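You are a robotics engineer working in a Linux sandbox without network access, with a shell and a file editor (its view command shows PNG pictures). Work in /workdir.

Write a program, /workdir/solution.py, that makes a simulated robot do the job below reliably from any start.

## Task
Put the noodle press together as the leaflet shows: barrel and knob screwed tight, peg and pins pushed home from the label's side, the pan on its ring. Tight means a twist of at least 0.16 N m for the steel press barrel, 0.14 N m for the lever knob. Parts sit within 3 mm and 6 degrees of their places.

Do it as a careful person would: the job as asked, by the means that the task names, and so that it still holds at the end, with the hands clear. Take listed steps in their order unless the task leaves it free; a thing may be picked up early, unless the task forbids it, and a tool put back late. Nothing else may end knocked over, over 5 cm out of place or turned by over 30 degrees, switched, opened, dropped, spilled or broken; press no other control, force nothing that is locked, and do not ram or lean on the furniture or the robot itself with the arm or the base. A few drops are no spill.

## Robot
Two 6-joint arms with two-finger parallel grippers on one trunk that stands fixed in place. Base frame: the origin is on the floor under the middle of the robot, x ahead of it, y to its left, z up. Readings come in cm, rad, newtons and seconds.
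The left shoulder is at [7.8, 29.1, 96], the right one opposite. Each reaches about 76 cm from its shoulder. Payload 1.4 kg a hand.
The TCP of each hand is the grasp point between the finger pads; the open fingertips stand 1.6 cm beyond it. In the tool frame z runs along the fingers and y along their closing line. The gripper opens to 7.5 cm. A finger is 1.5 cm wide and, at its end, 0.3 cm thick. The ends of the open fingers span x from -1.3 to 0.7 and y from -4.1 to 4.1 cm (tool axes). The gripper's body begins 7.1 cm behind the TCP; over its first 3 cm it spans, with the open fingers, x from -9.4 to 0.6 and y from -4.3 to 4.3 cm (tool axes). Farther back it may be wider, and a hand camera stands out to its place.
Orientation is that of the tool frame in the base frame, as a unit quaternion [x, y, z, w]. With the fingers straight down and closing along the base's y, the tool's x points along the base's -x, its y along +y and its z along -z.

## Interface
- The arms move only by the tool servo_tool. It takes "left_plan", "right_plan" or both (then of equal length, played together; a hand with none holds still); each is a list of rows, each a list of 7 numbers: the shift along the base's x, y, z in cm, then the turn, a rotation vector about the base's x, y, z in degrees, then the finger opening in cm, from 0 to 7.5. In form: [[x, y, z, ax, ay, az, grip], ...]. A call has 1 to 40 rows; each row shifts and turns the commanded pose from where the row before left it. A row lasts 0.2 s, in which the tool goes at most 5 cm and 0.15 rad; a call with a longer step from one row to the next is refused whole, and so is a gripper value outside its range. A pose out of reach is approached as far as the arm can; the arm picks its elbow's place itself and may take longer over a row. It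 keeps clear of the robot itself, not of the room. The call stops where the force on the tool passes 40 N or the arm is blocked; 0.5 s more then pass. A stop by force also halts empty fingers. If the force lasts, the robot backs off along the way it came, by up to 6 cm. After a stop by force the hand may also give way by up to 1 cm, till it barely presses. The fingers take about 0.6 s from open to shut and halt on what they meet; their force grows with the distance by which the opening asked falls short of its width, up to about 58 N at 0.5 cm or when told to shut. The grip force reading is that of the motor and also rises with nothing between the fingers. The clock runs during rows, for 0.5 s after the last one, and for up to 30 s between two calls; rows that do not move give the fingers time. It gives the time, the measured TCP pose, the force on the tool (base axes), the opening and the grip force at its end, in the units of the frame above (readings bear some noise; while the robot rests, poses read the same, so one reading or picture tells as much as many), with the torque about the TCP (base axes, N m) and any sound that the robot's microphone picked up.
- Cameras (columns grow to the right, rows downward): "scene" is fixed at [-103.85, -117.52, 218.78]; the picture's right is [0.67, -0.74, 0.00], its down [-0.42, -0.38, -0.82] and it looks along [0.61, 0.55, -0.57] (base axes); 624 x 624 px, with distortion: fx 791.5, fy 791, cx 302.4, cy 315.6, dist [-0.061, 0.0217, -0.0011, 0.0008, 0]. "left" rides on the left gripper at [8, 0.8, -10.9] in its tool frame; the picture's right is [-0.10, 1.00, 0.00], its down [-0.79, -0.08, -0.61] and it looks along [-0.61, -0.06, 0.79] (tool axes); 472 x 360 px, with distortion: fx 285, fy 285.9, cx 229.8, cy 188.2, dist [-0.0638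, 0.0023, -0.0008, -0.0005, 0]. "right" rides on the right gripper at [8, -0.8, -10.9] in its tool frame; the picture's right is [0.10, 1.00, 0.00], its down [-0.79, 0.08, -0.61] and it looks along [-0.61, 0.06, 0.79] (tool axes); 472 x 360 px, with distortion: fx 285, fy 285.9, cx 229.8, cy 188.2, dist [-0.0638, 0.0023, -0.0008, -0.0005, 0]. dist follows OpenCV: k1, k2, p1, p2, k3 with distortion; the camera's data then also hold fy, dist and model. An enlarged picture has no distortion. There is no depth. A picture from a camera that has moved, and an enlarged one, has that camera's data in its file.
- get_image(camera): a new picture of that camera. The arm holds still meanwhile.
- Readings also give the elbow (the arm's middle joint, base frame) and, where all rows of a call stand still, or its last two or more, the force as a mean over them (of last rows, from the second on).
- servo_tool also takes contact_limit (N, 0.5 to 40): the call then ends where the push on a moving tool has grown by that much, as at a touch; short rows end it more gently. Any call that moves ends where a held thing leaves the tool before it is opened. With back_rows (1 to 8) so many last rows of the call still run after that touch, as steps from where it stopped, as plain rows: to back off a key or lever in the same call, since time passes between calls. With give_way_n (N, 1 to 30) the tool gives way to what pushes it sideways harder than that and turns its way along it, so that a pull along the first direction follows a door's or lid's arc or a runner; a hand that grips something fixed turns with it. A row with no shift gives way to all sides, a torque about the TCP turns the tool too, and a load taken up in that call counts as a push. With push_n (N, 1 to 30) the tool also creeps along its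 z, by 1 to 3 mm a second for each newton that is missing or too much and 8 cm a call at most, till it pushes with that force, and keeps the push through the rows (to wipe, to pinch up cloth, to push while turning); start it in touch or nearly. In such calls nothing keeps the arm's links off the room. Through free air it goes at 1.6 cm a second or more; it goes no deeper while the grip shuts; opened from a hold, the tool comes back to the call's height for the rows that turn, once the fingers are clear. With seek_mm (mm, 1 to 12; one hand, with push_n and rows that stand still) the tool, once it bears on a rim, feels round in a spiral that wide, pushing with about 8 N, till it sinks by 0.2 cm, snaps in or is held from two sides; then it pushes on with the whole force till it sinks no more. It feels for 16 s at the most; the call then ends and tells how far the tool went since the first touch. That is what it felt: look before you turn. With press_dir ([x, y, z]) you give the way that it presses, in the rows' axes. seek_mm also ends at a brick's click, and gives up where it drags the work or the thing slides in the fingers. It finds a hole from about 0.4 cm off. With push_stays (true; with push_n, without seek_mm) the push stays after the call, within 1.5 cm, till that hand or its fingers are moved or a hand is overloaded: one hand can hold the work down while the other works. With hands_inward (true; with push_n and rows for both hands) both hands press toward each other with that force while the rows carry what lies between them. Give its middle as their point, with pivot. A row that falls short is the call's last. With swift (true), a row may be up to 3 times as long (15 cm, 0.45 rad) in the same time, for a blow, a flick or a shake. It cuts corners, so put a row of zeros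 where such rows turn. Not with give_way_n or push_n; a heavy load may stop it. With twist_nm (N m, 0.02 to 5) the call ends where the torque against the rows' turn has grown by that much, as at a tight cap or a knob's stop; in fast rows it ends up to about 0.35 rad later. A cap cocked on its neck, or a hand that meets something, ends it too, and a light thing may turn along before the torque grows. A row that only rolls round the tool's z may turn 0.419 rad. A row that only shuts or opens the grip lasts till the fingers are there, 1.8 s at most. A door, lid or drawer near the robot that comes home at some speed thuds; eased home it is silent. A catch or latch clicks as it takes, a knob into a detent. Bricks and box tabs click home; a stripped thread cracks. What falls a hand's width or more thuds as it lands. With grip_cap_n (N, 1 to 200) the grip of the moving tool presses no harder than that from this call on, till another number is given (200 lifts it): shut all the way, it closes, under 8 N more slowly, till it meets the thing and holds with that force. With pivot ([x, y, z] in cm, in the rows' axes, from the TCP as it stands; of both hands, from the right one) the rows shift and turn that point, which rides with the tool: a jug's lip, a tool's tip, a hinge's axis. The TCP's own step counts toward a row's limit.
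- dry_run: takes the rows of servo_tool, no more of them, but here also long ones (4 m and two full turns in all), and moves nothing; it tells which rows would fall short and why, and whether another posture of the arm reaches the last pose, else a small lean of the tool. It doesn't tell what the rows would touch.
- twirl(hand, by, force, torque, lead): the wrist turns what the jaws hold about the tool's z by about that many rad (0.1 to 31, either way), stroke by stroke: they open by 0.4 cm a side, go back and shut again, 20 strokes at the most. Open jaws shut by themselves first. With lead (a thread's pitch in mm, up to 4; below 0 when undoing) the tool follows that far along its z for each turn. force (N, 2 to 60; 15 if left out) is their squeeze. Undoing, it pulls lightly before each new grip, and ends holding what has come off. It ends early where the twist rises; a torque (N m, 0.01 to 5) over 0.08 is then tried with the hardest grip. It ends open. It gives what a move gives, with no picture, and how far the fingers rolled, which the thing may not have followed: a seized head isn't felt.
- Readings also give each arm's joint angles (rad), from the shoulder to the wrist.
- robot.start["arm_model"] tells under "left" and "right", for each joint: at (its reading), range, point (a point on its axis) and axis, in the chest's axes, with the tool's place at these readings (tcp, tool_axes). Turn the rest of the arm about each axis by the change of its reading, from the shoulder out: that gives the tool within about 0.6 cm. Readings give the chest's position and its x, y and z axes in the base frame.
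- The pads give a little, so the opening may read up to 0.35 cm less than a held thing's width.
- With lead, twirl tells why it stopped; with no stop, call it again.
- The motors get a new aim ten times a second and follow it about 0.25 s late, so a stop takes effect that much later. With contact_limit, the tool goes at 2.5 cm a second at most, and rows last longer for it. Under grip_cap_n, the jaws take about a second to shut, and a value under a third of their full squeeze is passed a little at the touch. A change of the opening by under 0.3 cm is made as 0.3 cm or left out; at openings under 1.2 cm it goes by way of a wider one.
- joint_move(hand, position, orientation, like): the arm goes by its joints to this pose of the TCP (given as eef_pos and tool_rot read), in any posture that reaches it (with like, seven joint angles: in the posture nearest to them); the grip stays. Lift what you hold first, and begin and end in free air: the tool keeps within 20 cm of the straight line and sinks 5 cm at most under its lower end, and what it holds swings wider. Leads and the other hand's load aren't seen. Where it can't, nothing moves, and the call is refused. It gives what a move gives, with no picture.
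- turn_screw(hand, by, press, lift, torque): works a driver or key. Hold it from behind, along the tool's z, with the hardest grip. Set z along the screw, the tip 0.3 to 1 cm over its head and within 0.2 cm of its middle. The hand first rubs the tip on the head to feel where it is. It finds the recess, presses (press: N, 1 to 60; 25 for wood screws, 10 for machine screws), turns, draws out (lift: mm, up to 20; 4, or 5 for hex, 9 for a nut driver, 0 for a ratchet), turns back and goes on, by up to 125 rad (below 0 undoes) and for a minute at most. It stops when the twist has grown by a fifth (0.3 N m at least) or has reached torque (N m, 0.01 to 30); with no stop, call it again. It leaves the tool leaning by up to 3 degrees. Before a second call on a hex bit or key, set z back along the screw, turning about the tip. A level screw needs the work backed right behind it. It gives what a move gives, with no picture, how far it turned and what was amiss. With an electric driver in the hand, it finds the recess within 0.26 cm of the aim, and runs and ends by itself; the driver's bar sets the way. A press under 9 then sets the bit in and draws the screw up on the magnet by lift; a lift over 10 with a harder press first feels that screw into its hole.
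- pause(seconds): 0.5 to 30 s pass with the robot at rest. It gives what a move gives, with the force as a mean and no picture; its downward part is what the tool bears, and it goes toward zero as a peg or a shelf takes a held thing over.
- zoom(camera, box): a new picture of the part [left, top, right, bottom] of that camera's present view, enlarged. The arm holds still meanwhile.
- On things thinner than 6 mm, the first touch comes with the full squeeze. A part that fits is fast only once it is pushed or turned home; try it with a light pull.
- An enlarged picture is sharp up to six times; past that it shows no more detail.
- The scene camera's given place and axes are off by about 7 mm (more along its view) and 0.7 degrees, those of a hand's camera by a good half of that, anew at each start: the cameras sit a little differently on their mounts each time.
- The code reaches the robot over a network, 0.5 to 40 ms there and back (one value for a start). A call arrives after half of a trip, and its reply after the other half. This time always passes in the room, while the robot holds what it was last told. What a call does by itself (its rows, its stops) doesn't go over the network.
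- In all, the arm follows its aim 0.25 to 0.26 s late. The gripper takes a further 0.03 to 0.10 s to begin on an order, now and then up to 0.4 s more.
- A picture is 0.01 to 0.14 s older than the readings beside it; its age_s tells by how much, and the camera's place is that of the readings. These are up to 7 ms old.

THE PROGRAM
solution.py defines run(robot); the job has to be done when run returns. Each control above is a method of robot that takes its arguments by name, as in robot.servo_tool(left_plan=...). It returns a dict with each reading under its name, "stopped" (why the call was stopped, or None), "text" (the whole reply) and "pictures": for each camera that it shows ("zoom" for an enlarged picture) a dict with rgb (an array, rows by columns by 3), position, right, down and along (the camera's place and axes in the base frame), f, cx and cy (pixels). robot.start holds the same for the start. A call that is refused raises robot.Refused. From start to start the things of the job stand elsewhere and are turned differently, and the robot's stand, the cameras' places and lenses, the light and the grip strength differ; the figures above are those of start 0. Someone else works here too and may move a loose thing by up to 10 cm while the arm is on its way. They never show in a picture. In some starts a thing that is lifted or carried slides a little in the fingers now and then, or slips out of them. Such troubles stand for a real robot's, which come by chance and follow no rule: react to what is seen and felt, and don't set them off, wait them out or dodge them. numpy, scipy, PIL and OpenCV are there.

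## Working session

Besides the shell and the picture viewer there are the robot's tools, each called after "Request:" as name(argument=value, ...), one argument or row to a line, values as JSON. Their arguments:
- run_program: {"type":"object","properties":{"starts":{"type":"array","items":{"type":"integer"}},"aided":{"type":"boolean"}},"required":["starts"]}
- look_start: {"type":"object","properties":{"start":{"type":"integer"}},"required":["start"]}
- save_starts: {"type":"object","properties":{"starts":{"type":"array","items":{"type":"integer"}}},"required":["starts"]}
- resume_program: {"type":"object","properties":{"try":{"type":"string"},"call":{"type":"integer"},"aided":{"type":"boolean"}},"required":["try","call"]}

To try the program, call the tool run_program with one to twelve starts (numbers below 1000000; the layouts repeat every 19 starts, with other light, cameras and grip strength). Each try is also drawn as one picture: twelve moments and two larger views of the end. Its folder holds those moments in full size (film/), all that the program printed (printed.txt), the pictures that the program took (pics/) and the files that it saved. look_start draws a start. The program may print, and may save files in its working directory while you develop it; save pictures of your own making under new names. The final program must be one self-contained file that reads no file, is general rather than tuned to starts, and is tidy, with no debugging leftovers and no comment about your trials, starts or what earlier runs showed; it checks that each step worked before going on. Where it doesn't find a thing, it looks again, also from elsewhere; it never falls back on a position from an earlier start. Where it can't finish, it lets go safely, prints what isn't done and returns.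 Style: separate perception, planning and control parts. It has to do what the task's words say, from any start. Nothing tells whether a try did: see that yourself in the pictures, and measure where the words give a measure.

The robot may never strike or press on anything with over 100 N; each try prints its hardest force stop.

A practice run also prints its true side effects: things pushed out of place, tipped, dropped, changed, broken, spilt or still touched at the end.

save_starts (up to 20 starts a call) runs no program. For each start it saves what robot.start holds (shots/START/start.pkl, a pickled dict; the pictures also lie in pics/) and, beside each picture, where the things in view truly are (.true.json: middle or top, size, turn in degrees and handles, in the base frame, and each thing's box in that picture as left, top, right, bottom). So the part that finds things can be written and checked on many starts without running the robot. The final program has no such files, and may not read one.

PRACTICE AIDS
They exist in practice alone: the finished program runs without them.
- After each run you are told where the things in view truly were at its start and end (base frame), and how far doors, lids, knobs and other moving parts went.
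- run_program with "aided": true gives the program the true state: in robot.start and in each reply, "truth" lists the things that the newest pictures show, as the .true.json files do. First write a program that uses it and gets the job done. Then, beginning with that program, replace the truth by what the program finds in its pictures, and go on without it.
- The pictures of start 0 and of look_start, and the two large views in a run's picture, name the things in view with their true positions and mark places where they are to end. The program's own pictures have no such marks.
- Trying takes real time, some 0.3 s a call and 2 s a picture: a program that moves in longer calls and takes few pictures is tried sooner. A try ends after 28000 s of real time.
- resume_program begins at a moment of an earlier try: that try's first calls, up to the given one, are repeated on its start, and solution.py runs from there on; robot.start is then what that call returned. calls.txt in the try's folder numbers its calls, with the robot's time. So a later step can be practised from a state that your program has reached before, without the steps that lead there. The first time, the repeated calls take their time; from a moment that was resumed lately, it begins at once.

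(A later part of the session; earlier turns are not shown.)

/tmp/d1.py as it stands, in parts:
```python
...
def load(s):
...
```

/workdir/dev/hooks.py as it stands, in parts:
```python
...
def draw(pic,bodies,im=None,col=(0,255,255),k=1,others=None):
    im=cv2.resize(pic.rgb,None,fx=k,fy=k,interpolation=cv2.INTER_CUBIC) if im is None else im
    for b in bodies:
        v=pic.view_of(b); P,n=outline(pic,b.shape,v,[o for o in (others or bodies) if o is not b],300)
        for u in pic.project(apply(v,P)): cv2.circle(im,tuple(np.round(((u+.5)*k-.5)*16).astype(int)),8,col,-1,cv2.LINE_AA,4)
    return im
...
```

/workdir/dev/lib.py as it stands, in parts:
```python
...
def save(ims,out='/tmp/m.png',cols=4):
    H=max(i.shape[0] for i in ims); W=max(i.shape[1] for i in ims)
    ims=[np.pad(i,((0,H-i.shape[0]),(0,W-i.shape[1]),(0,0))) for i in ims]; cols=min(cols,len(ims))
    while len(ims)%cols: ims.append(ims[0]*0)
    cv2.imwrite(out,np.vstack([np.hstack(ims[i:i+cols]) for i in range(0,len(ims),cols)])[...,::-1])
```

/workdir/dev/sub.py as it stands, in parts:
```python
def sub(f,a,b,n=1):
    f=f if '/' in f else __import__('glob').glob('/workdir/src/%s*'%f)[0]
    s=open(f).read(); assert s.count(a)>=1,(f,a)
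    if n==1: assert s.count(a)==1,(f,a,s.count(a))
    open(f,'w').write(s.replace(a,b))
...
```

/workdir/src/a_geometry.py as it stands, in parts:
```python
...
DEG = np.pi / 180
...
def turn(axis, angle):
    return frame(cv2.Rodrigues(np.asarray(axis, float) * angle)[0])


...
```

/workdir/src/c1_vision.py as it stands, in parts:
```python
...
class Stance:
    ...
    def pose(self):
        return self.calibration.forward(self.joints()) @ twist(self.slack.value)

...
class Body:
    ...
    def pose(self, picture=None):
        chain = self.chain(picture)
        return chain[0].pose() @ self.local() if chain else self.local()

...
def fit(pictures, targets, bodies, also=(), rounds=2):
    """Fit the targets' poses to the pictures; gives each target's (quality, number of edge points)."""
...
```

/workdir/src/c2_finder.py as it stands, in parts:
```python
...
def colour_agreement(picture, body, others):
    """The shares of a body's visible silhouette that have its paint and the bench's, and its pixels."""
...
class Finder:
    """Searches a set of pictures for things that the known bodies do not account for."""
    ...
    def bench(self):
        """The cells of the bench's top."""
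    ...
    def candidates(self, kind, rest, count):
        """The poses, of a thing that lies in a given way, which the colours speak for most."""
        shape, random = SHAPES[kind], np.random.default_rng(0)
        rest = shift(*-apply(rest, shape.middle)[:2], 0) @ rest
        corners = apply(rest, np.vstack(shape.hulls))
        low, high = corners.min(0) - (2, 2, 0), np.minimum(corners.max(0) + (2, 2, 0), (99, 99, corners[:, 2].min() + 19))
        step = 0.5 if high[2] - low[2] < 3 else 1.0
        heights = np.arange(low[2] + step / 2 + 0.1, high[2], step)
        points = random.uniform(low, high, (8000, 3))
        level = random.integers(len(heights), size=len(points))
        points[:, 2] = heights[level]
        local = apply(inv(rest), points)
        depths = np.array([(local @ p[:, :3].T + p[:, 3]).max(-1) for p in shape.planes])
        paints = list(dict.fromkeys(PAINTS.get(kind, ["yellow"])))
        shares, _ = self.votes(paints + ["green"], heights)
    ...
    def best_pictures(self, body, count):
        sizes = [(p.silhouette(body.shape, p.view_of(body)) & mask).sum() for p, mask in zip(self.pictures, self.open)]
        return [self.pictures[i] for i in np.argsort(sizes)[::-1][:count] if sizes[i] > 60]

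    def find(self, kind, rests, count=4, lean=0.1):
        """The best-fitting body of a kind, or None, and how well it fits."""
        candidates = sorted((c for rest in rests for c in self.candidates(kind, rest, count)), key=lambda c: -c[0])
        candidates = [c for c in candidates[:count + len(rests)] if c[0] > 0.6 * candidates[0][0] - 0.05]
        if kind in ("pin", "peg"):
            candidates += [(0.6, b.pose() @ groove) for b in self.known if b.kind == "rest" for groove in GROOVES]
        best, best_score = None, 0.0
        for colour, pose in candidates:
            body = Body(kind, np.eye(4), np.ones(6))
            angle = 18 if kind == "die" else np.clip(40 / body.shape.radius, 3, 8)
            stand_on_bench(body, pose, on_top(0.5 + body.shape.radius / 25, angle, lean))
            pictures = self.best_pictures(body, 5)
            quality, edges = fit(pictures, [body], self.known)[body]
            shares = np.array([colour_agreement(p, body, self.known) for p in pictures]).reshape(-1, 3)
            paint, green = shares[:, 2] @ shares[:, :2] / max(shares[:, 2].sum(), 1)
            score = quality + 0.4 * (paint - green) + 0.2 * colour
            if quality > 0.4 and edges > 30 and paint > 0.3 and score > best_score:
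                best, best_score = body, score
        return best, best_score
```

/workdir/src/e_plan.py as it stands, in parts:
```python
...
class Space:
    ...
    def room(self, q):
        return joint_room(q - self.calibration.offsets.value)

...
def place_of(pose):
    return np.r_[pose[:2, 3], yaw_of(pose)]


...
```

```bash
cd /workdir && cat src/g_job.py dev/hooks.py dev/exp1.py dev/exp_survey.py dev/fake.py; cat /tmp/d1.py
```

```text
# ======================================================================================
# The job
# ======================================================================================

WEIGHTS = {"die": 2.2, "barrel": 2.2, "pan": 1.5, "upright": 0.6, "lever": 0.6, "plunger": 0.5}
HELD_SPREAD = spread6((0.3, 0.06, 0.35), (0.8, 3.5, 0.8))


def say(*words):
    print(*words)


class Job:
    def __init__(self, robot):
        self.rig, self.room = Rig(robot), Room()
        self.arms = self.rig.arms
        self.planner = Planner(self.room, self.arms)

    # ---- moving about

    def go(self, arm, q):
        other = self.rig.other(arm)
        try:
            corners = self.planner.path(arm, q, other.joints())
        except Stuck:
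            if np.abs(other.joints() - PARKED).max() < 0.1:
                raise
            self.park(other)
            corners = self.planner.path(arm, q, other.joints())
        self.rig.travel(arm, corners)

    def park(self, arm):
        if np.abs(arm.joints() - PARKED).max() > 0.1:
            self.rig.travel(arm, self.planner.path(arm, PARKED, self.rig.other(arm).joints()))

    def begin_way(self, arm, way):
        """Go to the first pose of a way, with the other arm clear of all of it."""
        other, q = self.rig.other(arm), arm.calibration.inverse(way)
        if np.isnan(q).any():
            raise Stuck("out of the %s arm's reach" % arm.hand)
        space = self.planner.space(arm, 7.5, self.room.bodies, other.joints(), load=True)
        if space.gaps(q, bench=False).min() < 2.0:
            self.park(other)
        self.go(arm, q[0])

    # ---- looking

    def survey(self, count=8):
        """Pictures of the whole bench, taken from above all that may stand on it."""
        pictures = []
        for arm in self.arms.values():
            self.park(self.rig.other(arm))
            arm.grip = 0.0
            points = REACH_AREA[(REACH_AREA % 5 == 0).all(1) & (SIDE[arm.hand] * (REACH_AREA[:, 1] - 14) > -10)]
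            for q in self.planner.survey(arm, at_height(points[points[:, 0] < 78], BENCH), count):
                self.go(arm, q)
                pictures.append(self.rig.picture(arm.hand))
        return pictures

    def study_stand(self, count=6):
        """Pictures of the stand from many postures of each arm."""
        stand, pictures = self.room.stand, []
        for arm in list(self.arms.values())[::-1]:
            self.park(self.rig.other(arm))
            shun = []
            for along in np.resize([-5.0, 0.0, 5.0], count):
                points = apply(stand.pose(), [(along, 0, 10)])
                self.go(arm, self.planner.view(arm, points, (22, 45), shun[-2:], [stand], lowest=25, roam=True))
                pictures.append(self.rig.picture(arm.hand))
                shun.append(pictures[-1].pose()[:3, 2])
        return pictures

    def adjust(self, pictures):
        stand, bodies = self.room.stand, self.room.bodies
        adjustment = Adjustment([b.error for b in bodies] + [u for p in pictures for u in p.unknowns])
        matches = []
        for picture in pictures:
            match = adjustment.match(picture, stand, bodies, 1.5)
            say("cal", round(match.quality, 2))
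            if match.quality > 0.45:
                matches.append(match)
                adjustment.solve(matches, rounds=1)
        for _ in range(2):
            matches = [adjustment.match(p, b, bodies, 2.0) for p in pictures for b in bodies]
            adjustment.solve([m for m in matches if m.quality > 0.4])

    def refind(self, body, pictures, spread=0.6, angle=4.0):
        """Fit a thing on the bench anew; tells how far it was off, in cm."""
        before = body.pose()
        for widen in (1, 3):
            stand_on_bench(body, before, on_top(spread * widen, angle * widen))
            quality, count = fit(pictures, [body], self.room.bodies)[body]
            say("refind", body.kind, round(quality, 2), count, body.error.value[[0, 1, 5]])
            if quality > 0.4 and count > 25:
                return norm(apply(body.pose(), body.shape.skin) - apply(before, body.shape.skin)).max()
        stand_on_bench(body, before, on_top(spread, angle))
        raise Stuck("the %s is not where it was" % body.kind)

    def look_at(self, arm, body, spread=0.6, angle=4.0):
        points = apply(body.pose(), body.shape.middle + 0.7 * (body.shape.skin[::5] - body.shape.middle))
        near = 13 + body.shape.radius
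        self.go(arm, self.planner.view(arm, points, (near, near + 15), but=[body], other=self.rig.other(arm).joints()))
        return self.refind(body, [self.rig.picture(arm.hand)], spread, angle)

    # ---- taking and putting down

    def grip(self, transfer):
        arm, body = transfer.arm, transfer.body
        arm.grip = opening(transfer.width)
        self.begin_way(arm, bench_ways(body.pose() @ transfer.grasp)[:3])
        if self.refind(body, [self.rig.picture(arm.hand)]) > 1.5:
            raise Stuck("the %s has moved" % body.kind)
        way = bench_ways(body.pose() @ transfer.grasp)
        self.rig.glide(arm, way[1])
        self.rig.glide(arm, way[2], pace=0.8)
        self.rig.settle(arm, way[2], within=0.16, angle=2.0, along=0.13, tries=3)
        self.rig.set_grip(arm, 0.0)
        say("grip", body.kind, arm.hand, arm.width, pose_error(arm.tool(), way[2]))
        if not transfer.width - 0.55 < arm.width < transfer.width + 0.3:
            self.rig.set_grip(arm, opening(transfer.width))
            self.rig.glide(arm, way[0])
            raise Stuck("missed the " + body.kind)

    def pick(self, transfer):
        arm, body = transfer.arm, transfer.body
        self.grip(transfer)
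        off = untwist(inv(arm.tool()) @ body.pose() @ transfer.grasp) * (1, 0, 1, 0, 1, 0)
        body.put(twist(off), HELD_SPREAD, inv(transfer.grasp), arm)
        arm.held, arm.weight, arm.held_width = body, WEIGHTS.get(body.kind, 0.2), transfer.width
        self.rig.glide(arm, moved(arm.tool(), 3.5 * Z), pace=0.9)

    def let_go(self, arm, room=2.2, back=5.5):
        self.rig.relax(arm)
        arm.held = None
        self.rig.set_grip(arm, min(arm.width + room, 7.5))
        self.rig.glide(arm, backed(arm.tool(), back))

    def put_down(self, arm, spot):
        body = arm.held
        self.begin_way(arm, bench_ways(spot @ inv(body.local()))[::-1])
        body.loosen(HELD_SPREAD)
        say("in hand", fit([self.rig.picture(arm.hand)], [body], self.room.bodies)[body], body.error.value)
        tool, foot = spot @ inv(body.local()), apply(body.local(), np.zeros(3))
        self.rig.glide(arm, moved(tool, 0.6 * Z))
        self.rig.settle(arm, moved(tool, 0.6 * Z), foot, within=0.4, angle=0.8, along=0.2, tries=3)
        self.rig.glide(arm, moved(arm.tool(), (tool[2, 3] - arm.tool()[2, 3] - 0.25) * Z), pace=0.3, free=False)
        stand_on_bench(body, moved(spot, np.r_[(arm.tool() - tool)[:2, 3], 0]), on_top(0.3, 3))
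        self.let_go(arm)
        self.refind(body, [self.rig.picture(arm.hand)])

    def next_step(self, body):
        return next(s for s in STEPS if s.kind == body.kind and s.name not in self.room.seated)

    def relay(self, body, keep_out, waiting=()):
        """Put a part elsewhere on the bench; if others hem it in, move one of them instead."""
        transfer = self.planner.relay(body, self.next_step(body), keep_out, waiting)
        if transfer is None:
            blockers = [b for b in self.planner.blockers(body) if b not in waiting]
            if not blockers:
                raise Stuck("no way to take the " + body.kind)
            return self.relay(blockers[0], keep_out, (*waiting, body))
        say("relay", body.kind, transfer.arm.hand, place_of(transfer.spot), transfer.cost)
        self.pick(transfer)
        self.put_down(transfer.arm, transfer.spot)

    # ---- moving the stand

    def drag(self, transfer, places):
        arm, stand = transfer.arm, self.room.stand
        self.grip(transfer)
        grasp = inv(stand.pose()) @ arm.tool()
        tools = bench_poses(places) @ grasp
        path = self.rig.line(arm, tools[1:], pace=2.0)
        self.rig.follow({arm: path}, free=False)
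        for _ in range(2):
            say("drag lag", pose_error(arm.tool(), tools[-1]))
            self.rig.urge(arm, tools[-1])
        self.rig.relax(arm)
        say("relaxed", pose_error(arm.tool(), tools[-1]))
        stand_on_bench(stand, on_bench(*place_of(arm.tool() @ inv(grasp))), on_top(1, 4))
        self.let_go(arm)
        self.look_at(arm, stand, 1.0, 4.0)

    def place_stand(self):
        for _ in range(16):
            off = place_of(self.room.stand.pose()) - WORK_POSE
            if norm(off[:2]) < 2.0 and abs(wrap(off[2])) < 6 * DEG:
                return
            places, blocking = self.planner.stand_route()
            say("route", places[0], len(places), [b.kind for b in blocking])
            if blocking:
                self.relay(blocking[0], places)
            else:
                self.drag(*self.planner.strokes(places, first_only=True)[0])

    # ---- putting a part into the press

    def fetch(self, step):
        for _ in range(5):
            bodies = [b for b in self.room.loose() if b.kind == step.kind]
            transfers = [t for t in (self.planner.direct(b, step) for b in bodies) if t]
            if transfers:
                transfer = min(transfers, key=lambda t: t.cost)
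                say("fetch", step.name, transfer.arm.hand, transfer.cost, transfer.grasp[:3, 2])
                self.pick(transfer)
                return transfer.arm
            self.relay(bodies[0], place_of(self.room.stand.pose())[None])
        raise Stuck("no grasp of the %s reaches the press" % step.kind)

    def watch(self, arm, step, way):
        """Bring the other hand's camera to where it sees the part meet the press."""
        other, stand, body = self.rig.other(arm), self.room.stand, arm.held
        tip = apply(stand.pose() @ step.way[1], TIP.get(step.kind, np.zeros(3)))
        points = tip - np.outer([0.3, 1.0, 2.0], stand.pose()[:3, :3] @ step.inward)
        own = tip - (way[1] @ arm.camera)[:3, 3]
        other.grip = 0.0
        shun = [own / norm(own), 0.6 * stand.pose()[:3, :3] @ step.inward]
        self.go(other, self.planner.view(other, points, (16, 40), shun, other=arm.calibration.inverse(way)))

    def measure(self, arm, step):
        """Fit the press and the held part, in the holding arm's own frame."""
        other, stand, body = self.rig.other(arm), self.room.stand, arm.held
        pictures = [self.rig.picture(arm.hand), self.rig.picture(other.hand)]
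        other.stance.slack.spread = spread6(0.2, 0.4)
        stand_on_bench(stand, on_bench(*place_of(stand.pose())), spread6((0.4, 0.4, 0.12), (0.3, 0.3, 1.5)))
        body.loosen(HELD_SPREAD)
        found = fit(pictures, [stand, body], self.room.bodies, [other.stance.slack])
        say("measure", [(round(q, 2), n) for q, n in found.values()], "stand", stand.error.value, "part", body.error.value,
            "slack", other.stance.slack.value)

    def line_up(self, arm, step):
        stand, body = self.room.stand, arm.held
        costs = self.planner.seat_costs(arm, step, body, inv(body.local())[None], np.array([arm.held_width]), stand.pose())[0]
        like = SYMMETRY[step.kind][costs.argmin()]
        say("line up", step.name, costs.min())

        def way():
            return stand.pose() @ step.way @ like @ inv(body.local())

        self.begin_way(arm, way())
        self.watch(arm, step, way())
        self.measure(arm, step)
        for _ in range(3):
            inward = stand.pose()[:3, :3] @ step.inward
            tip = apply(body.local(), TIP.get(step.kind, np.zeros(3)))
            target = moved(way()[1], -0.4 * inward)
            if norm(pose_error(arm.tool(), target)[:3]) > 0.5:
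                self.rig.glide(arm, target, pace=0.6)
            self.rig.settle(arm, target, tip, within=0.07, angle=0.8, axis=inward, along=0.2)
            self.measure(arm, step)
            miss = pose_error(arm.tool(), way()[1], tip)
            say("miss", miss)
            if norm(np.cross(miss[:3], inward)) < 0.12 and norm(miss[3:]) < 1.5 * DEG:
                break
        return way()[-1], inward, like

    def seat(self, arm, step, like):
        body = arm.held
        body.put(step.seat, spread6(0.1, 1.0), like, self.room.stand)
        self.room.seated[step.name] = body

    def insert(self, arm, step):
        goal, inward, like = self.line_up(arm, step)
        self.rig.glide(arm, moved(goal, 0.4 * inward), pace=0.4, free=False)
        say("inserted", step.name, "short by", pose_error(arm.tool(), goal), arm.force)
        self.seat(arm, step, like)
        self.let_go(arm, 0.9, 4.0)
# ---- dev hooks
import pickle, time, json, traceback, os
np.set_printoptions(precision=2, suppress=True, linewidth=200)
exec(open('/workdir/dev/truth.py').read())
DEV=dict(n=0,calls=0,t0=time.time(),truth={})
def say(*w): print('[%d]'%DEV['calls'],*[(round(x,2) if isinstance(x,float) else x) for x in w],flush=True)
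def draw(pic,bodies,im=None,col=(0,255,255),k=1,others=None):
    im=cv2.resize(pic.rgb,None,fx=k,fy=k,interpolation=cv2.INTER_CUBIC) if im is None else im
    for b in bodies:
        v=pic.view_of(b); P,n=outline(pic,b.shape,v,[o for o in (others or bodies) if o is not b],300)
        for u in pic.project(apply(v,P)): cv2.circle(im,tuple(np.round(((u+.5)*k-.5)*16).astype(int)),8,col,-1,cv2.LINE_AA,4)
    return im
_fit=fit
def fit(pictures,targets,bodies,*a,**k):
    r=_fit(pictures,targets,bodies,*a,**k)
    ims=[draw(p,targets,others=bodies) for p in pictures[:3]]; H=max(i.shape[0] for i in ims)
    cv2.imwrite('fit_%04d_%s.jpg'%(DEV['calls'],targets[-1].kind),np.hstack([np.pad(i,((0,H-i.shape[0]),(0,0),(0,0))) for i in ims])[...,::-1],[1,92])
    return r
class Spy:
    def __init__(s,robot): s._r=robot; s.start=robot.start; s.Refused=robot.Refused
    def __getattr__(s,name):
        f=getattr(s._r,name)
        def g(**k):
            DEV['calls']+=1; r=f(**k); DEV['last']=r
            snd=[l for l in r['text'].split('\n') if any(w in l.lower() for w in('sound','heard','microph','reach'))]
            if snd or r.get('stopped'): say('!!',snd,r.get('stopped'))
            return r
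        return g
def truth_room(job,things,noise=1.0):
    rng=np.random.default_rng(0); room=job.room; room.bodies.clear()
    for t in things:
        if t['name'] not in KIND: continue
        b=Body(KIND[t['name']],np.eye(4),np.ones(6)); stand_on_bench(b,moved(true_pose(t),noise*np.r_[rng.normal(size=2)*.2,0]),on_top(.3,2)); room.bodies.append(b)
        if b.kind=='stand': room.stand=b
    g=np.array([(x,y) for x in np.arange(10,90,1.5) for y in np.arange(-60,90,1.5)]); ins=(g[:,0]>21)&(g[:,0]<73)&(g[:,1]>-42)&(g[:,1]<72)
    room.bench,room.off_bench=g[ins],g[~ins]
class _P(pickle.Pickler):
    def persistent_id(s,o):
        if isinstance(o,Spy): return 'robot'
        if isinstance(o,type) and o.__name__ in globals() and globals()[o.__name__] is o and o.__module__==Job.__module__: return 'class:'+o.__name__
        for k,v in SHAPES.items():
            if o is v: return 'shape:'+k
    def reducer_override(s,o):
        if type(o).__module__==Job.__module__ and not isinstance(o,type): return object.__new__,(type(o),),o.__dict__
        return NotImplemented
def checkpoint(job,name):
    job.planner.known_grasps={}
    with open('ck_%s.pkl'%name.replace(' ','_'),'wb') as f: _P(f).dump((DEV['calls'],job))
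    say('CHECKPOINT',name,'real %.0f s'%(time.time()-DEV['t0']))
def restore(robot,path):
    class U(pickle.Unpickler):
        def persistent_load(s,p): return robot if p=='robot' else globals()[p[6:]] if p[0]=='c' else SHAPES[p[6:]]
    DEV['calls'],job=U(open(path,'rb')).load(); return job
def snap(job,name,cams=('left','right')):
    ims=[job.rig.picture(c) for c in cams]
    cv2.imwrite('snap_%04d_%s.jpg'%(DEV['calls'],name.replace(' ','_')),np.hstack([p.rgb for p in ims])[...,::-1],[1,92])
def in_stand(job,v): return job.room.stand.pose()[:3,:3].T@v
def log_push(job,arm,goal,inward,depths,tip=np.zeros(3)):
    for d in depths:
        job.rig.glide(arm,moved(goal,d*inward),pace=0.4,free=False)
        e=pose_error(goal,arm.tool(),tip); say('aim %+.1f'%d,'at',in_stand(job,e[:3]),'deg',in_stand(job,e[3:])/DEG,'F',in_stand(job,arm.force),'w',arm.width)
def run(robot):
    robot=Spy(robot); job=Job(robot); truth_room(job,true_things(0))
    try:
        job.calibrate()
        for h,a in job.arms.items(): c=a.calibration; say(h,c.offsets.value/DEG,c.footing.value[:3],c.footing.value[3:]/DEG,c.mount.value[:3],c.mount.value[3:]/DEG)
        say([(b.kind,place_of(b.pose()).round(2)) for b in job.room.bodies])
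        checkpoint(job,'cal')
        job.place_stand(); checkpoint(job,'stand')
        step=STEPS[0]; arm=job.fetch(step); goal,inward,like=job.line_up(arm,step)
        log_push(job,arm,goal,inward,[-.8,-.4,0,.4,.8]); snap(job,'in')
        job.seat(arm,step,like); job.let_go(arm,0.9,4.0); snap(job,'out'); checkpoint(job,'die')
        step=STEPS[1]; arm=job.fetch(step); goal,inward,like=job.line_up(arm,step); job.x=goal,inward,like; checkpoint(job,'barrel')
        log_push(job,arm,goal,inward,[-.2,.2,.6,1.0]); snap(job,'in')
    except Exception: traceback.print_exc(file=__import__('sys').stdout)
def run(robot):
    robot=Spy(robot); job=Job(robot); job.room.obstacles=[(UNSEEN,np.eye(4),0)]; truth={}
    def note(r):
        t=r.get('truth') or []
        for x in (t['things'] if isinstance(t,dict) else t): truth[(x['name'],tuple(np.round(np.array(x.get('centre',x.get('top',[0])))/2)))]=x
    note(robot.start); pic=job.rig.picture
    def p(*a,**k): r=pic(*a,**k); note(DEV['last']); return r
    job.rig.picture=p
    try:
        job.pictures=job.survey(9)
        truth_room(job,[t for t in truth.values() if t['name']=='noodle press stand'][-1:])
        job.pictures+=job.study_stand()
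    except Exception: traceback.print_exc(file=__import__('sys').stdout)
    del job.rig.picture; job.truth=list(truth.values()); checkpoint(job,'survey')
"""offline stand-in for the robot: ideal motion, no pictures; perception is patched out"""
class FakeRobot:
    Refused=RuntimeError
    def __init__(s,start):
        s.start=start; s.T={h:frame(Rotation.from_quat(start[h+'_tool_rot']).as_matrix(),start[h+'_eef_pos']) for h in HANDS}; s.w={h:7.5 for h in HANDS}; s.time=0; s.hold={}; s.calls=0; s.pics=0
    def reply(s):
        r=dict(stopped=None,text='')
        for h in HANDS:
            T=s.T[h]; q=inverse(h,T); assert np.isfinite(q).all()
            r.update({h+'_tool_rot':Rotation.from_matrix(T[:3,:3]).as_quat(),h+'_eef_pos':T[:3,3].copy(),h+'_grip_width':s.w[h],h+'_torque':np.zeros(3),h+'_contact_force':np.zeros(3),h+'_joint angles':np.insert(q,2,0)})
        return r
    def servo_tool(s,**k):
        s.calls+=1
        for h in HANDS:
            rows=k.get(h+'_plan',[]); assert len(rows)<=40
            for r in rows:
                assert norm(np.array(r[:3]))<=5 and norm(np.array(r[3:6]))*DEG<=.15 and 0<=r[6]<=7.5,r
                T=s.T[h]; s.T[h]=frame(cv2.Rodrigues(np.array(r[3:6])*DEG)[0]@T[:3,:3],T[:3,3]+r[:3]); s.w[h]=max(r[6],s.hold.get(h,0))
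        s.time+=.5+.2*max(len(k.get(h+'_plan',[])) for h in HANDS)
        return s.reply()
def fake_job(s,start=None):
    global DEAD_BAND,WEIGHTS
    DEAD_BAND=np.full(6,1e-6); WEIGHTS={}
    robot=FakeRobot(pickle.load(open(f'/workdir/shots/{s}/start.pkl','rb'))); job=Job(robot); truth_room(job,true_things(s),0)
    def pic(*a,**k): robot.pics+=1
    job.rig.picture=pic; grip=job.grip; let=job.let_go
    def g(t): robot.hold[t.arm.hand]=t.width; grip(t)
    def l(arm,*a,**k): let(arm,*a,**k); robot.hold[arm.hand]=0
    job.grip=g; job.let_go=l
    return robot,job
def fit(pictures,targets,bodies,*a,**k): return {b:(.9,100) for b in targets}
Arm.learn=lambda s,b:None
exec(open('/workdir/dev/lib.py').read()); exec(open('/workdir/dev/hooks.py').read())
import sys; fit=_fit
KIND['noodle press leaflet']='leaflet'
def load(s):
    f=f'/tmp/cal{s}.pkl'
    if not os.path.exists(f):
        job=restore(None,glob.glob(f'/workdir/runs/*_start{s}/ck_survey.pkl')[0]); P=job.pictures
        for a in job.arms.values(): a.calibration.footing.spread=Calibration('left').footing.spread
        for p in P: p._paints=None
        truth_room(job,job.truth,0); globals()['say']=lambda *a:None; job.adjust(P[18:]+P[:18])
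        for p in P: p._tones=None
        with open(f,'wb') as o: _P(o).dump((0,job))
    return restore(None,f)
def miss(b,o):
    return max(norm(b.middle()-o.middle()),min(b.shape.radius,6)*abs(wrap(yaw_of(b.pose())-yaw_of(o.pose()),PERIODS.get(b.kind,360)*DEG)))
    a=apply(b.pose(),b.shape.skin); c=apply(o.pose(),b.shape.skin); return cKDTree(a).query(c)[0].max()
if __name__=='__main__':
  for s in map(int,sys.argv[1:]):
    job=load(s); t=time.time(); F=Finder(job.pictures,[job.room.stand]); F.allowed=F.bench(); out=[]
    for k in ['leaflet','pan','lever','block','rest','upright','upright','plunger','head','die','knob','peg','pin','pin','barrel']:
        b,sc=F.find(k,rest_poses(k)[:1])
        if b is None: out.append(k+':NONE'); continue
        F.accept(b); m=min([miss(b,o) for o in job.room.bodies if o.kind==k],default=-1); out.append('%s:%.2f%s'%(k[:4],sc,'' if m<.7 else '!!%.1f'%m))
    print(s,'%.0fs'%(time.time()-t),*out,flush=True)
```

```bash
cd /workdir && cat dev/truth.py dev/lib.py dev/build.py dev/sub.py; ls runs; cat runs/015*/printed.txt | tail -40
```

```text
"""truth helpers (dev only): poses of the things in my model frames"""
import json,glob,pickle
KIND={'noodle press stand':'stand','brass noodle die':'die','forked plunger':'plunger','press upright':'upright','head block':'head','press lever':'lever','long wooden peg':'peg','red-headed steel pin':'pin','small noodle pan':'pan','steel press barrel':'barrel','lever knob':'knob','pin rest':'rest','slotted block':'block'}
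def true_things(s):
    seen={}
    for f in sorted(glob.glob(f'/workdir/shots/{s}/pics/*.true.json')):
        for t in json.load(open(f))['things']: seen[(t['name'],tuple(t.get('centre',t.get('top',[0]))))]=t
    return list(seen.values())
def true_pose(t):
    k=KIND[t['name']]; c=np.array(t['centre'],float); R=turn(Z,t['yaw']*DEG)
    if k in('pin','peg'):
        mid=apply(np.eye(4),SHAPES[k].middle); return shift(*c)@R@turn(X,-t['tilt']*DEG)@shift(*-mid)
    if k=='pan': return shift(*c)@R@shift(0,3.5,-2)
    return shift(*c)@R@shift(0,0,-t['size'][2]/2)
def layout(s): return [(KIND[t['name']],true_pose(t)) for t in true_things(s) if t['name'] in KIND]
"""load the src parts as one namespace for offline work"""
import glob,pickle,os,time
for _f in sorted(glob.glob('/workdir/src/*.py')): exec(compile(open(_f).read(),_f,'exec'))
np.set_printoptions(precision=3, suppress=True, linewidth=170)
def reading(r,h): return frame(Rotation.from_quat(r[h+'_tool_rot']).as_matrix(), r[h+'_eef_pos'])
def draw(pic,bodies,im=None,col=(0,255,255),k=1,others=None):
    im=cv2.resize(pic.rgb,None,fx=k,fy=k,interpolation=cv2.INTER_CUBIC) if im is None else im
    for b in bodies:
        v=pic.view_of(b); P,n=outline(pic,b.shape,v,[o for o in (others or bodies) if o is not b],600)
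        for u in pic.project(apply(v,P)): cv2.circle(im,tuple(np.round(((u+.5)*k-.5)*16).astype(int)),8,col,-1,cv2.LINE_AA,4)
    return im
def save(ims,out='/tmp/m.png',cols=4):
    H=max(i.shape[0] for i in ims); W=max(i.shape[1] for i in ims)
    ims=[np.pad(i,((0,H-i.shape[0]),(0,W-i.shape[1]),(0,0))) for i in ims]; cols=min(cols,len(ims))
    while len(ims)%cols: ims.append(ims[0]*0)
    cv2.imwrite(out,np.vstack([np.hstack(ims[i:i+cols]) for i in range(0,len(ims),cols)])[...,::-1])
"""python3 dev/build.py [dev files...] : concatenates src (+ dev extras) into solution.py"""
import glob,sys
src=''.join(open(f).read() for f in sorted(glob.glob('/workdir/src/*.py')))
for f in sys.argv[1:]: src+='\n\n'+(open(f).read() if f.endswith('.py') else f)
open('/workdir/solution.py','w').write(src); compile(src,'solution.py','exec'); print(len(src.split('\n')),'lines')
def sub(f,a,b,n=1):
    f=f if '/' in f else __import__('glob').glob('/workdir/src/%s*'%f)[0]
    s=open(f).read(); assert s.count(a)>=1,(f,a)
    if n==1: assert s.count(a)==1,(f,a,s.count(a))
    open(f,'w').write(s.replace(a,b))
def between(f,a,b,new):
    """replace from marker a up to (not including) marker b (None = end of file)"""
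    f=f if '/' in f else __import__('glob').glob('/workdir/src/%s*'%f)[0]
    s=open(f).read(); assert s.count(a)==1,(f,a,s.count(a)); i=s.index(a); j=len(s) if b is None else s.index(b,i+1)
    open(f,'w').write(s[:i]+new+s[j:])
002_start0
003_start0
004_start15
005_start0
006_start12
006_start16
006_start17
006_start2
007_start0
008_start17
009_start17
010_start12
010_start17
010_start2
011_start0
012_start0
012_start3
013_start0
014_start0
015_start0
016_start19
016_start20
016_start21
016_start22
016_start23
016_start24
016_start25
016_start26
016_start27
016_start28
016_start29
016_start30
[58] in hand (0.7308678936292282, 172) [ 0.06  0.04 -0.1  -0.01 -0.01  0.01]
[64] refind upright 0.79 241 [-0.05  0.02  0.  ]
[64] route [52.7  15.11 -1.53] 20 ['lever', 'peg']
[64] relay lever left [56.5  48.   -2.75] 4.69
[66] refind lever 0.77 159 [-0.07  0.07  0.  ]
[72] grip lever left 1.74 [-0.16  0.07 -0.11 -0.    0.01 -0.01]
[75] in hand (0.8130130930317079, 144) [-0.01 -0.02 -0.24 -0.   -0.    0.  ]
[82] refind lever 0.82 182 [-0.14  0.02 -0.  ]
[82] route [52.7  15.11 -1.53] 20 ['peg']
[82] relay peg left [25.   31.05  0.  ] 5.16
[84] refind peg 0.73 111 [-0.23 -0.09 -0.  ]
[88] grip peg left 1.47 [ 0.09 -0.05  0.04 -0.01  0.01  0.  ]
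[91] in hand (0.7571150719418689, 75) [ 0.02 -0.02 -0.04  0.    0.05  0.  ]
[99] refind peg 0.71 110 [-0.29 -0.03  0.01]
[99] route [52.7  15.11 -1.53] 20 []
[101] refind stand 0.59 318 [0.19 0.21 0.  ]
[105] grip stand left 3.59 [-0.01  0.14  0.15  0.01  0.    0.  ]
[106] drag lag [-1.29  0.28  0.42  0.04  0.03 -0.12]
[107] drag lag [-0.36  1.21  0.38  0.04  0.01  0.04]
[109] relaxed [-0.08  0.86  0.48  0.01  0.01  0.06]
[114] refind stand 0.61 367 [ 2.8  -0.82  0.18]
[114] route [44.8  22.61 -2.67] 6 []
[116] refind stand 0.31 310 [ 1.3  -1.12  0.01]
[116] refind stand 0.31 311 [ 1.32 -1.13  0.01]
Traceback (most recent call last):
  File "solution.py", line 1880, in run
    job.place_stand(); checkpoint(job,'stand')
    ~~~~~~~~~~~~~~~^^
  File "solution.py", line 1734, in place_stand
    self.drag(*self.planner.strokes(places, first_only=True)[0])
    ~~~~~~~~~^^^^^^^^^^^^^^^^^^^^^^^^^^^^^^^^^^^^^^^^^^^^^^^^^^^
  File "solution.py", line 1710, in drag
    self.grip(transfer)
    ~~~~~~~~~^^^^^^^^^^
  File "solution.py", line 1651, in grip
    if self.refind(body, [self.rig.picture(arm.hand)]) > 1.5:
       ~~~~~~~~~~~^^^^^^^^^^^^^^^^^^^^^^^^^^^^^^^^^^^^
  File "solution.py", line 1637, in refind
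    raise Stuck("the %s is not where it was" % body.kind)
<run_path>.Stuck: the stand is not where it was
```

```bash
cd /workdir && cat > /tmp/d2.py <<'EOF'
exec(open('/tmp/d1.py').read().split("if __name__")[0])
ims=[]
for s in map(int,sys.argv[1:]):
    job=load(s); F=Finder(job.pictures,[job.room.stand]); F.allowed=F.bench()
    tr=[b for b in job.room.bodies if b.kind=='leaflet']
    print(s,[place_of(b.pose()) for b in tr])
    for c,p in F.candidates('leaflet',np.eye(4),4): print('   ',round(c,2),place_of(p))
    if tr:
        ps=F.best_pictures(tr[0],4); ims+=[draw(p,tr) for p in ps]
        print('  fit',fit(ps,tr,F.known)[tr[0]],[np.round(colour_agreement(p,tr[0],F.known),2) for p in ps])
save(ims,cols=4)
EOF
python3 /tmp/d2.py 19 24 25
```

```text
19 [array([80.14, 12.87, -1.62])]
    0.39 [92.    9.   -1.63]
    0.38 [93.    0.   -1.45]
    0.33 [86.   19.   -0.93]
    0.32 [86.   10.   -0.93]
  fit (0.7365270825619085, 543) [array([    0.76,     0.  , 46219.  ]), array([    0.7,     0. , 43011. ]), array([    0.76,     0.  , 36888.  ]), array([    0.76,     0.  , 40877.  ])]
24 [array([84.08, 19.25, -1.5 ])]
    0.38 [93.   17.   -1.45]
    0.35 [88.   24.   -0.99]
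    0.29 [92.    8.   -1.57]
    0.29 [87.   11.   -0.93]
  fit (0.7556443950360858, 484) [array([    0.72,     0.  , 35261.  ]), array([    0.71,     0.01, 40011.  ]), array([    0.77,     0.  , 31072.  ]), array([    0.69,     0.  , 21595.  ])]
25 [array([74.37, 18.91, -1.52])]
    0.25 [77.   21.   -1.16]
    0.25 [68.   17.   -1.34]
    0.23 [74.   17.   -2.09]
    0.21 [92.   24.   -1.63]
  fit (0.8069251793885173, 356) [array([    0.68,     0.  , 51055.  ]), array([    0.63,     0.  , 41148.  ]), array([    0.68,     0.  , 35982.  ]), array([    0.76,     0.  , 40411.  ])]
```

View /tmp/m.png

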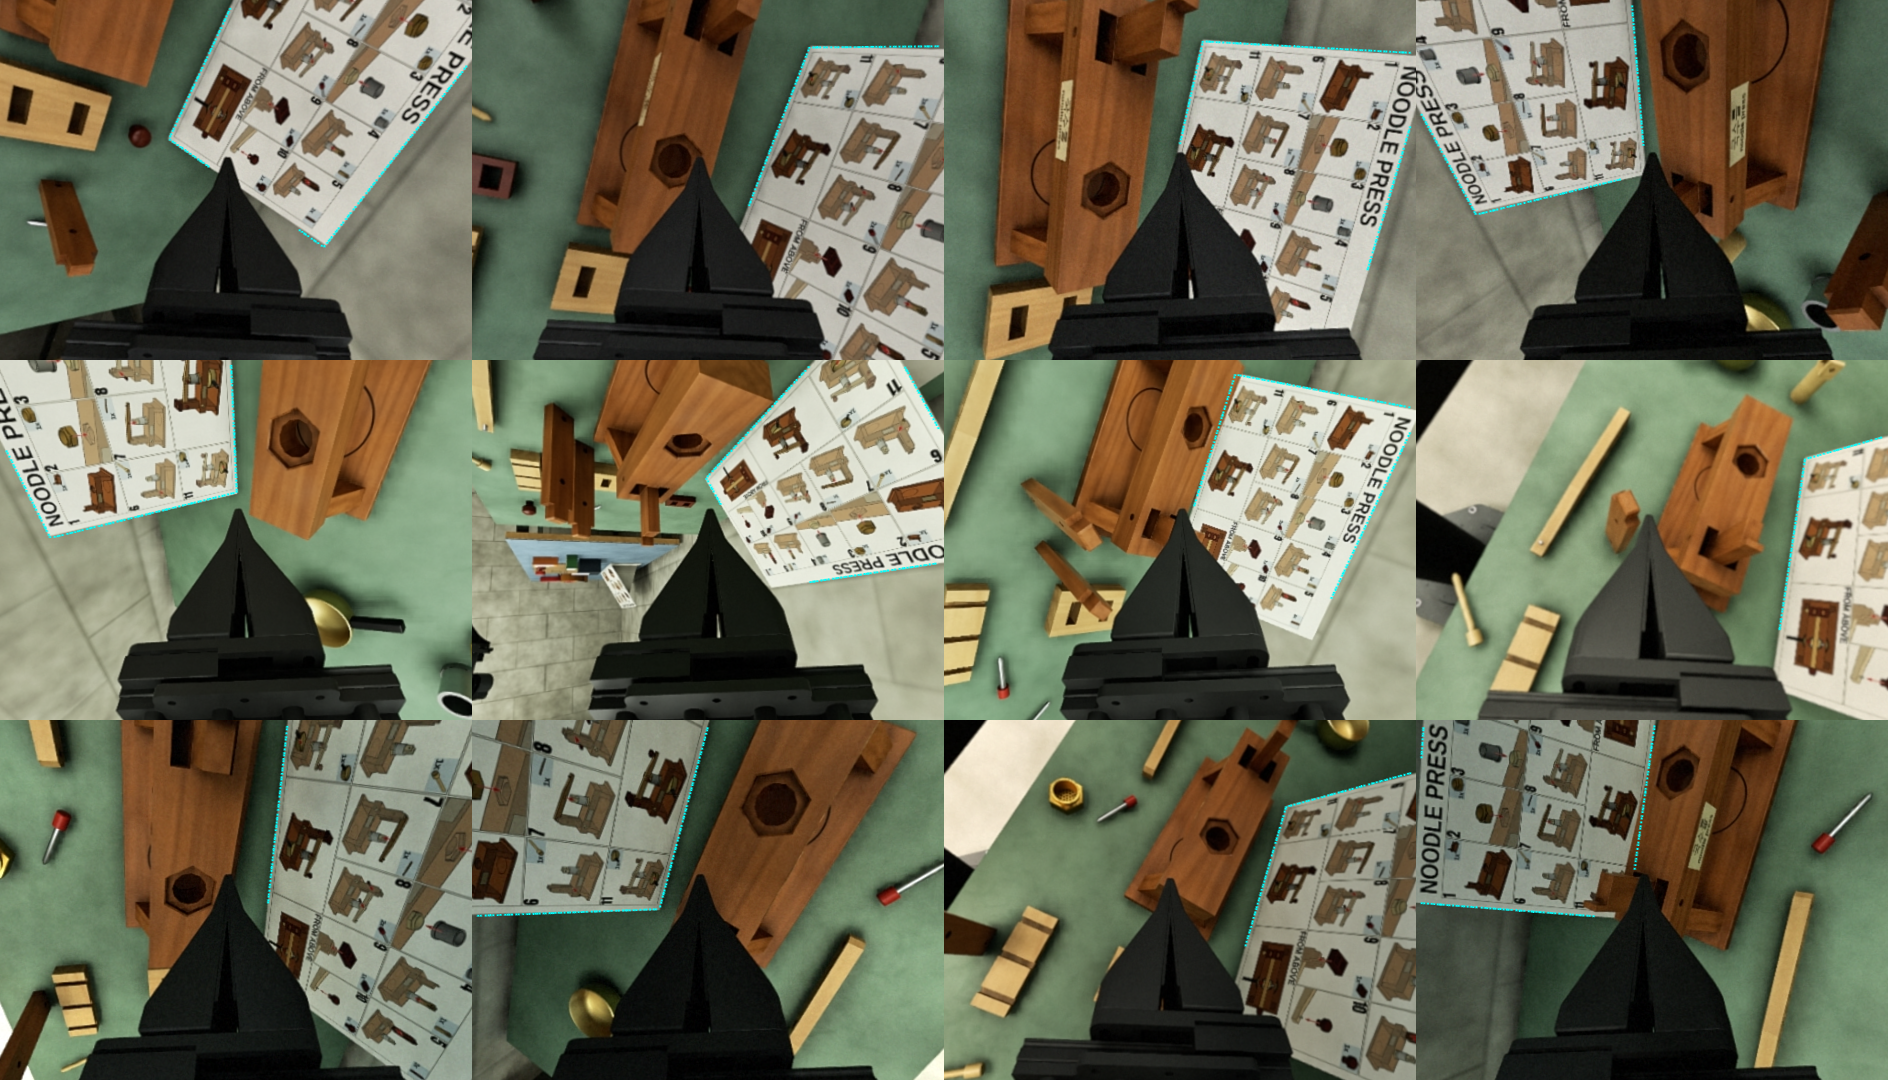

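```bash
cd /workdir && cat > /tmp/e1.py <<'EOF'
exec(open('/workdir/dev/sub.py').read())
sub('c2','''        low, high = corners.min(0) - (2, 2, 0), np.minimum(corners.max(0) + (2, 2, 0), (99, 99, corners[:, 2].min() + 19))
''','''        low, high = corners.min(0) - (2, 2, 0), corners.max(0) + (2, 2, 0)
        if kind == "leaflet":
            high[2] = 1.0
''')
sub('c2','''            angle = 18 if kind == "die" else np.clip(40 / body.shape.radius, 3, 8)
''','''            angle = 10 if kind == "die" else np.clip(40 / body.shape.radius, 3, 8)
''')
sub('c2','''        best, best_score = None, 0.0
''','''        if kind == "die":
            candidates = [(colour, pose @ turn(Z, a * DEG)) for colour, pose in candidates for a in (0, 20, 40)]
        best, best_score = None, 0.0
''')
EOF
python3 /tmp/e1.py; (python3 /tmp/d1.py 19 21 22 23 24 25 > /tmp/o1 &  python3 /tmp/d1.py 26 27 28 29 30 > /tmp/o2; wait; cat /tmp/o1 /tmp/o2)
```

```text
19 18s leaf:1.15 pan:1.36 leve:1.18 bloc:1.08 rest:1.16 upri:1.25 upri:1.19 plun:1.23 head:1.31 die:1.21 knob:1.20 peg:1.29 pin:1.32 pin:1.23 barr:1.16
21 17s leaf:0.94 pan:1.37 leve:1.28 bloc:1.40 rest:1.21 upri:1.09 upri:1.01 plun:1.10 head:1.23 die:1.19 knob:1.11 peg:1.07 pin:1.16 pin:1.08 barr:1.05
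22 18s leaf:1.03 pan:1.31 leve:1.19 bloc:1.25 rest:1.30 upri:1.17 upri:1.14 plun:1.11 head:1.25 die:1.13 knob:1.08 peg:1.31 pin:1.19 pin:1.06 barr:1.14
23 17s leaf:0.98 pan:1.35 leve:1.27 bloc:1.33 rest:1.31 upri:1.23 upri:1.19 plun:1.17 head:1.19 die:1.27 knob:1.07 peg:1.10 pin:1.16 pin:1.05 barr:0.78
24 17s leaf:1.17 pan:1.42 leve:1.30 bloc:1.23 rest:1.35 upri:1.18 upri:1.13 plun:1.22 head:1.22 die:1.22 knob:1.14 peg:1.32 pin:1.22 pin:1.14 barr:1.16
25 13s leaf:1.12 pan:1.36 leve:1.10 bloc:1.19 rest:1.16 upri:1.16 upri:1.16 plun:1.24 head:1.22 die:1.22 knob:1.18 peg:1.29 pin:1.23 pin:1.14 barr:1.23
26 17s leaf:1.14 pan:1.43 leve:1.35 bloc:1.36 rest:1.24 upri:1.20 upri:1.20 plun:1.26 head:1.31 die:1.22 knob:1.20 peg:1.19 pin:1.19 pin:1.05 barr:1.13
27 17s leaf:1.14 pan:1.32 leve:1.33 bloc:1.22 rest:1.30 upri:1.15 upri:1.11 plun:1.18 head:1.25 die:1.20 knob:1.20 peg:0.89 pin:1.24 pin:1.16 barr:1.16
28 17s leaf:1.01 pan:1.33 leve:1.26 bloc:1.33 rest:1.38 upri:1.12 upri:1.13 plun:1.24 head:1.32 die:1.21 knob:1.25 peg:1.12 pin:1.26 pin:1.03 barr:0.97
29 17s leaf:0.90 pan:1.40 leve:1.24 bloc:1.27 rest:1.27 upri:1.23 upri:1.21 plun:1.23 head:1.28 die:1.18 knob:1.19 peg:1.33 pin:1.22 pin:1.07 barr:1.12
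30 17s leaf:1.04 pan:1.37 leve:1.27 bloc:1.33 rest:1.29 upri:1.22 upri:1.20 plun:1.22 head:1.24 die:1.22 knob:1.18 peg:1.38 pin:1.25 pin:1.16 barr:0.96
```

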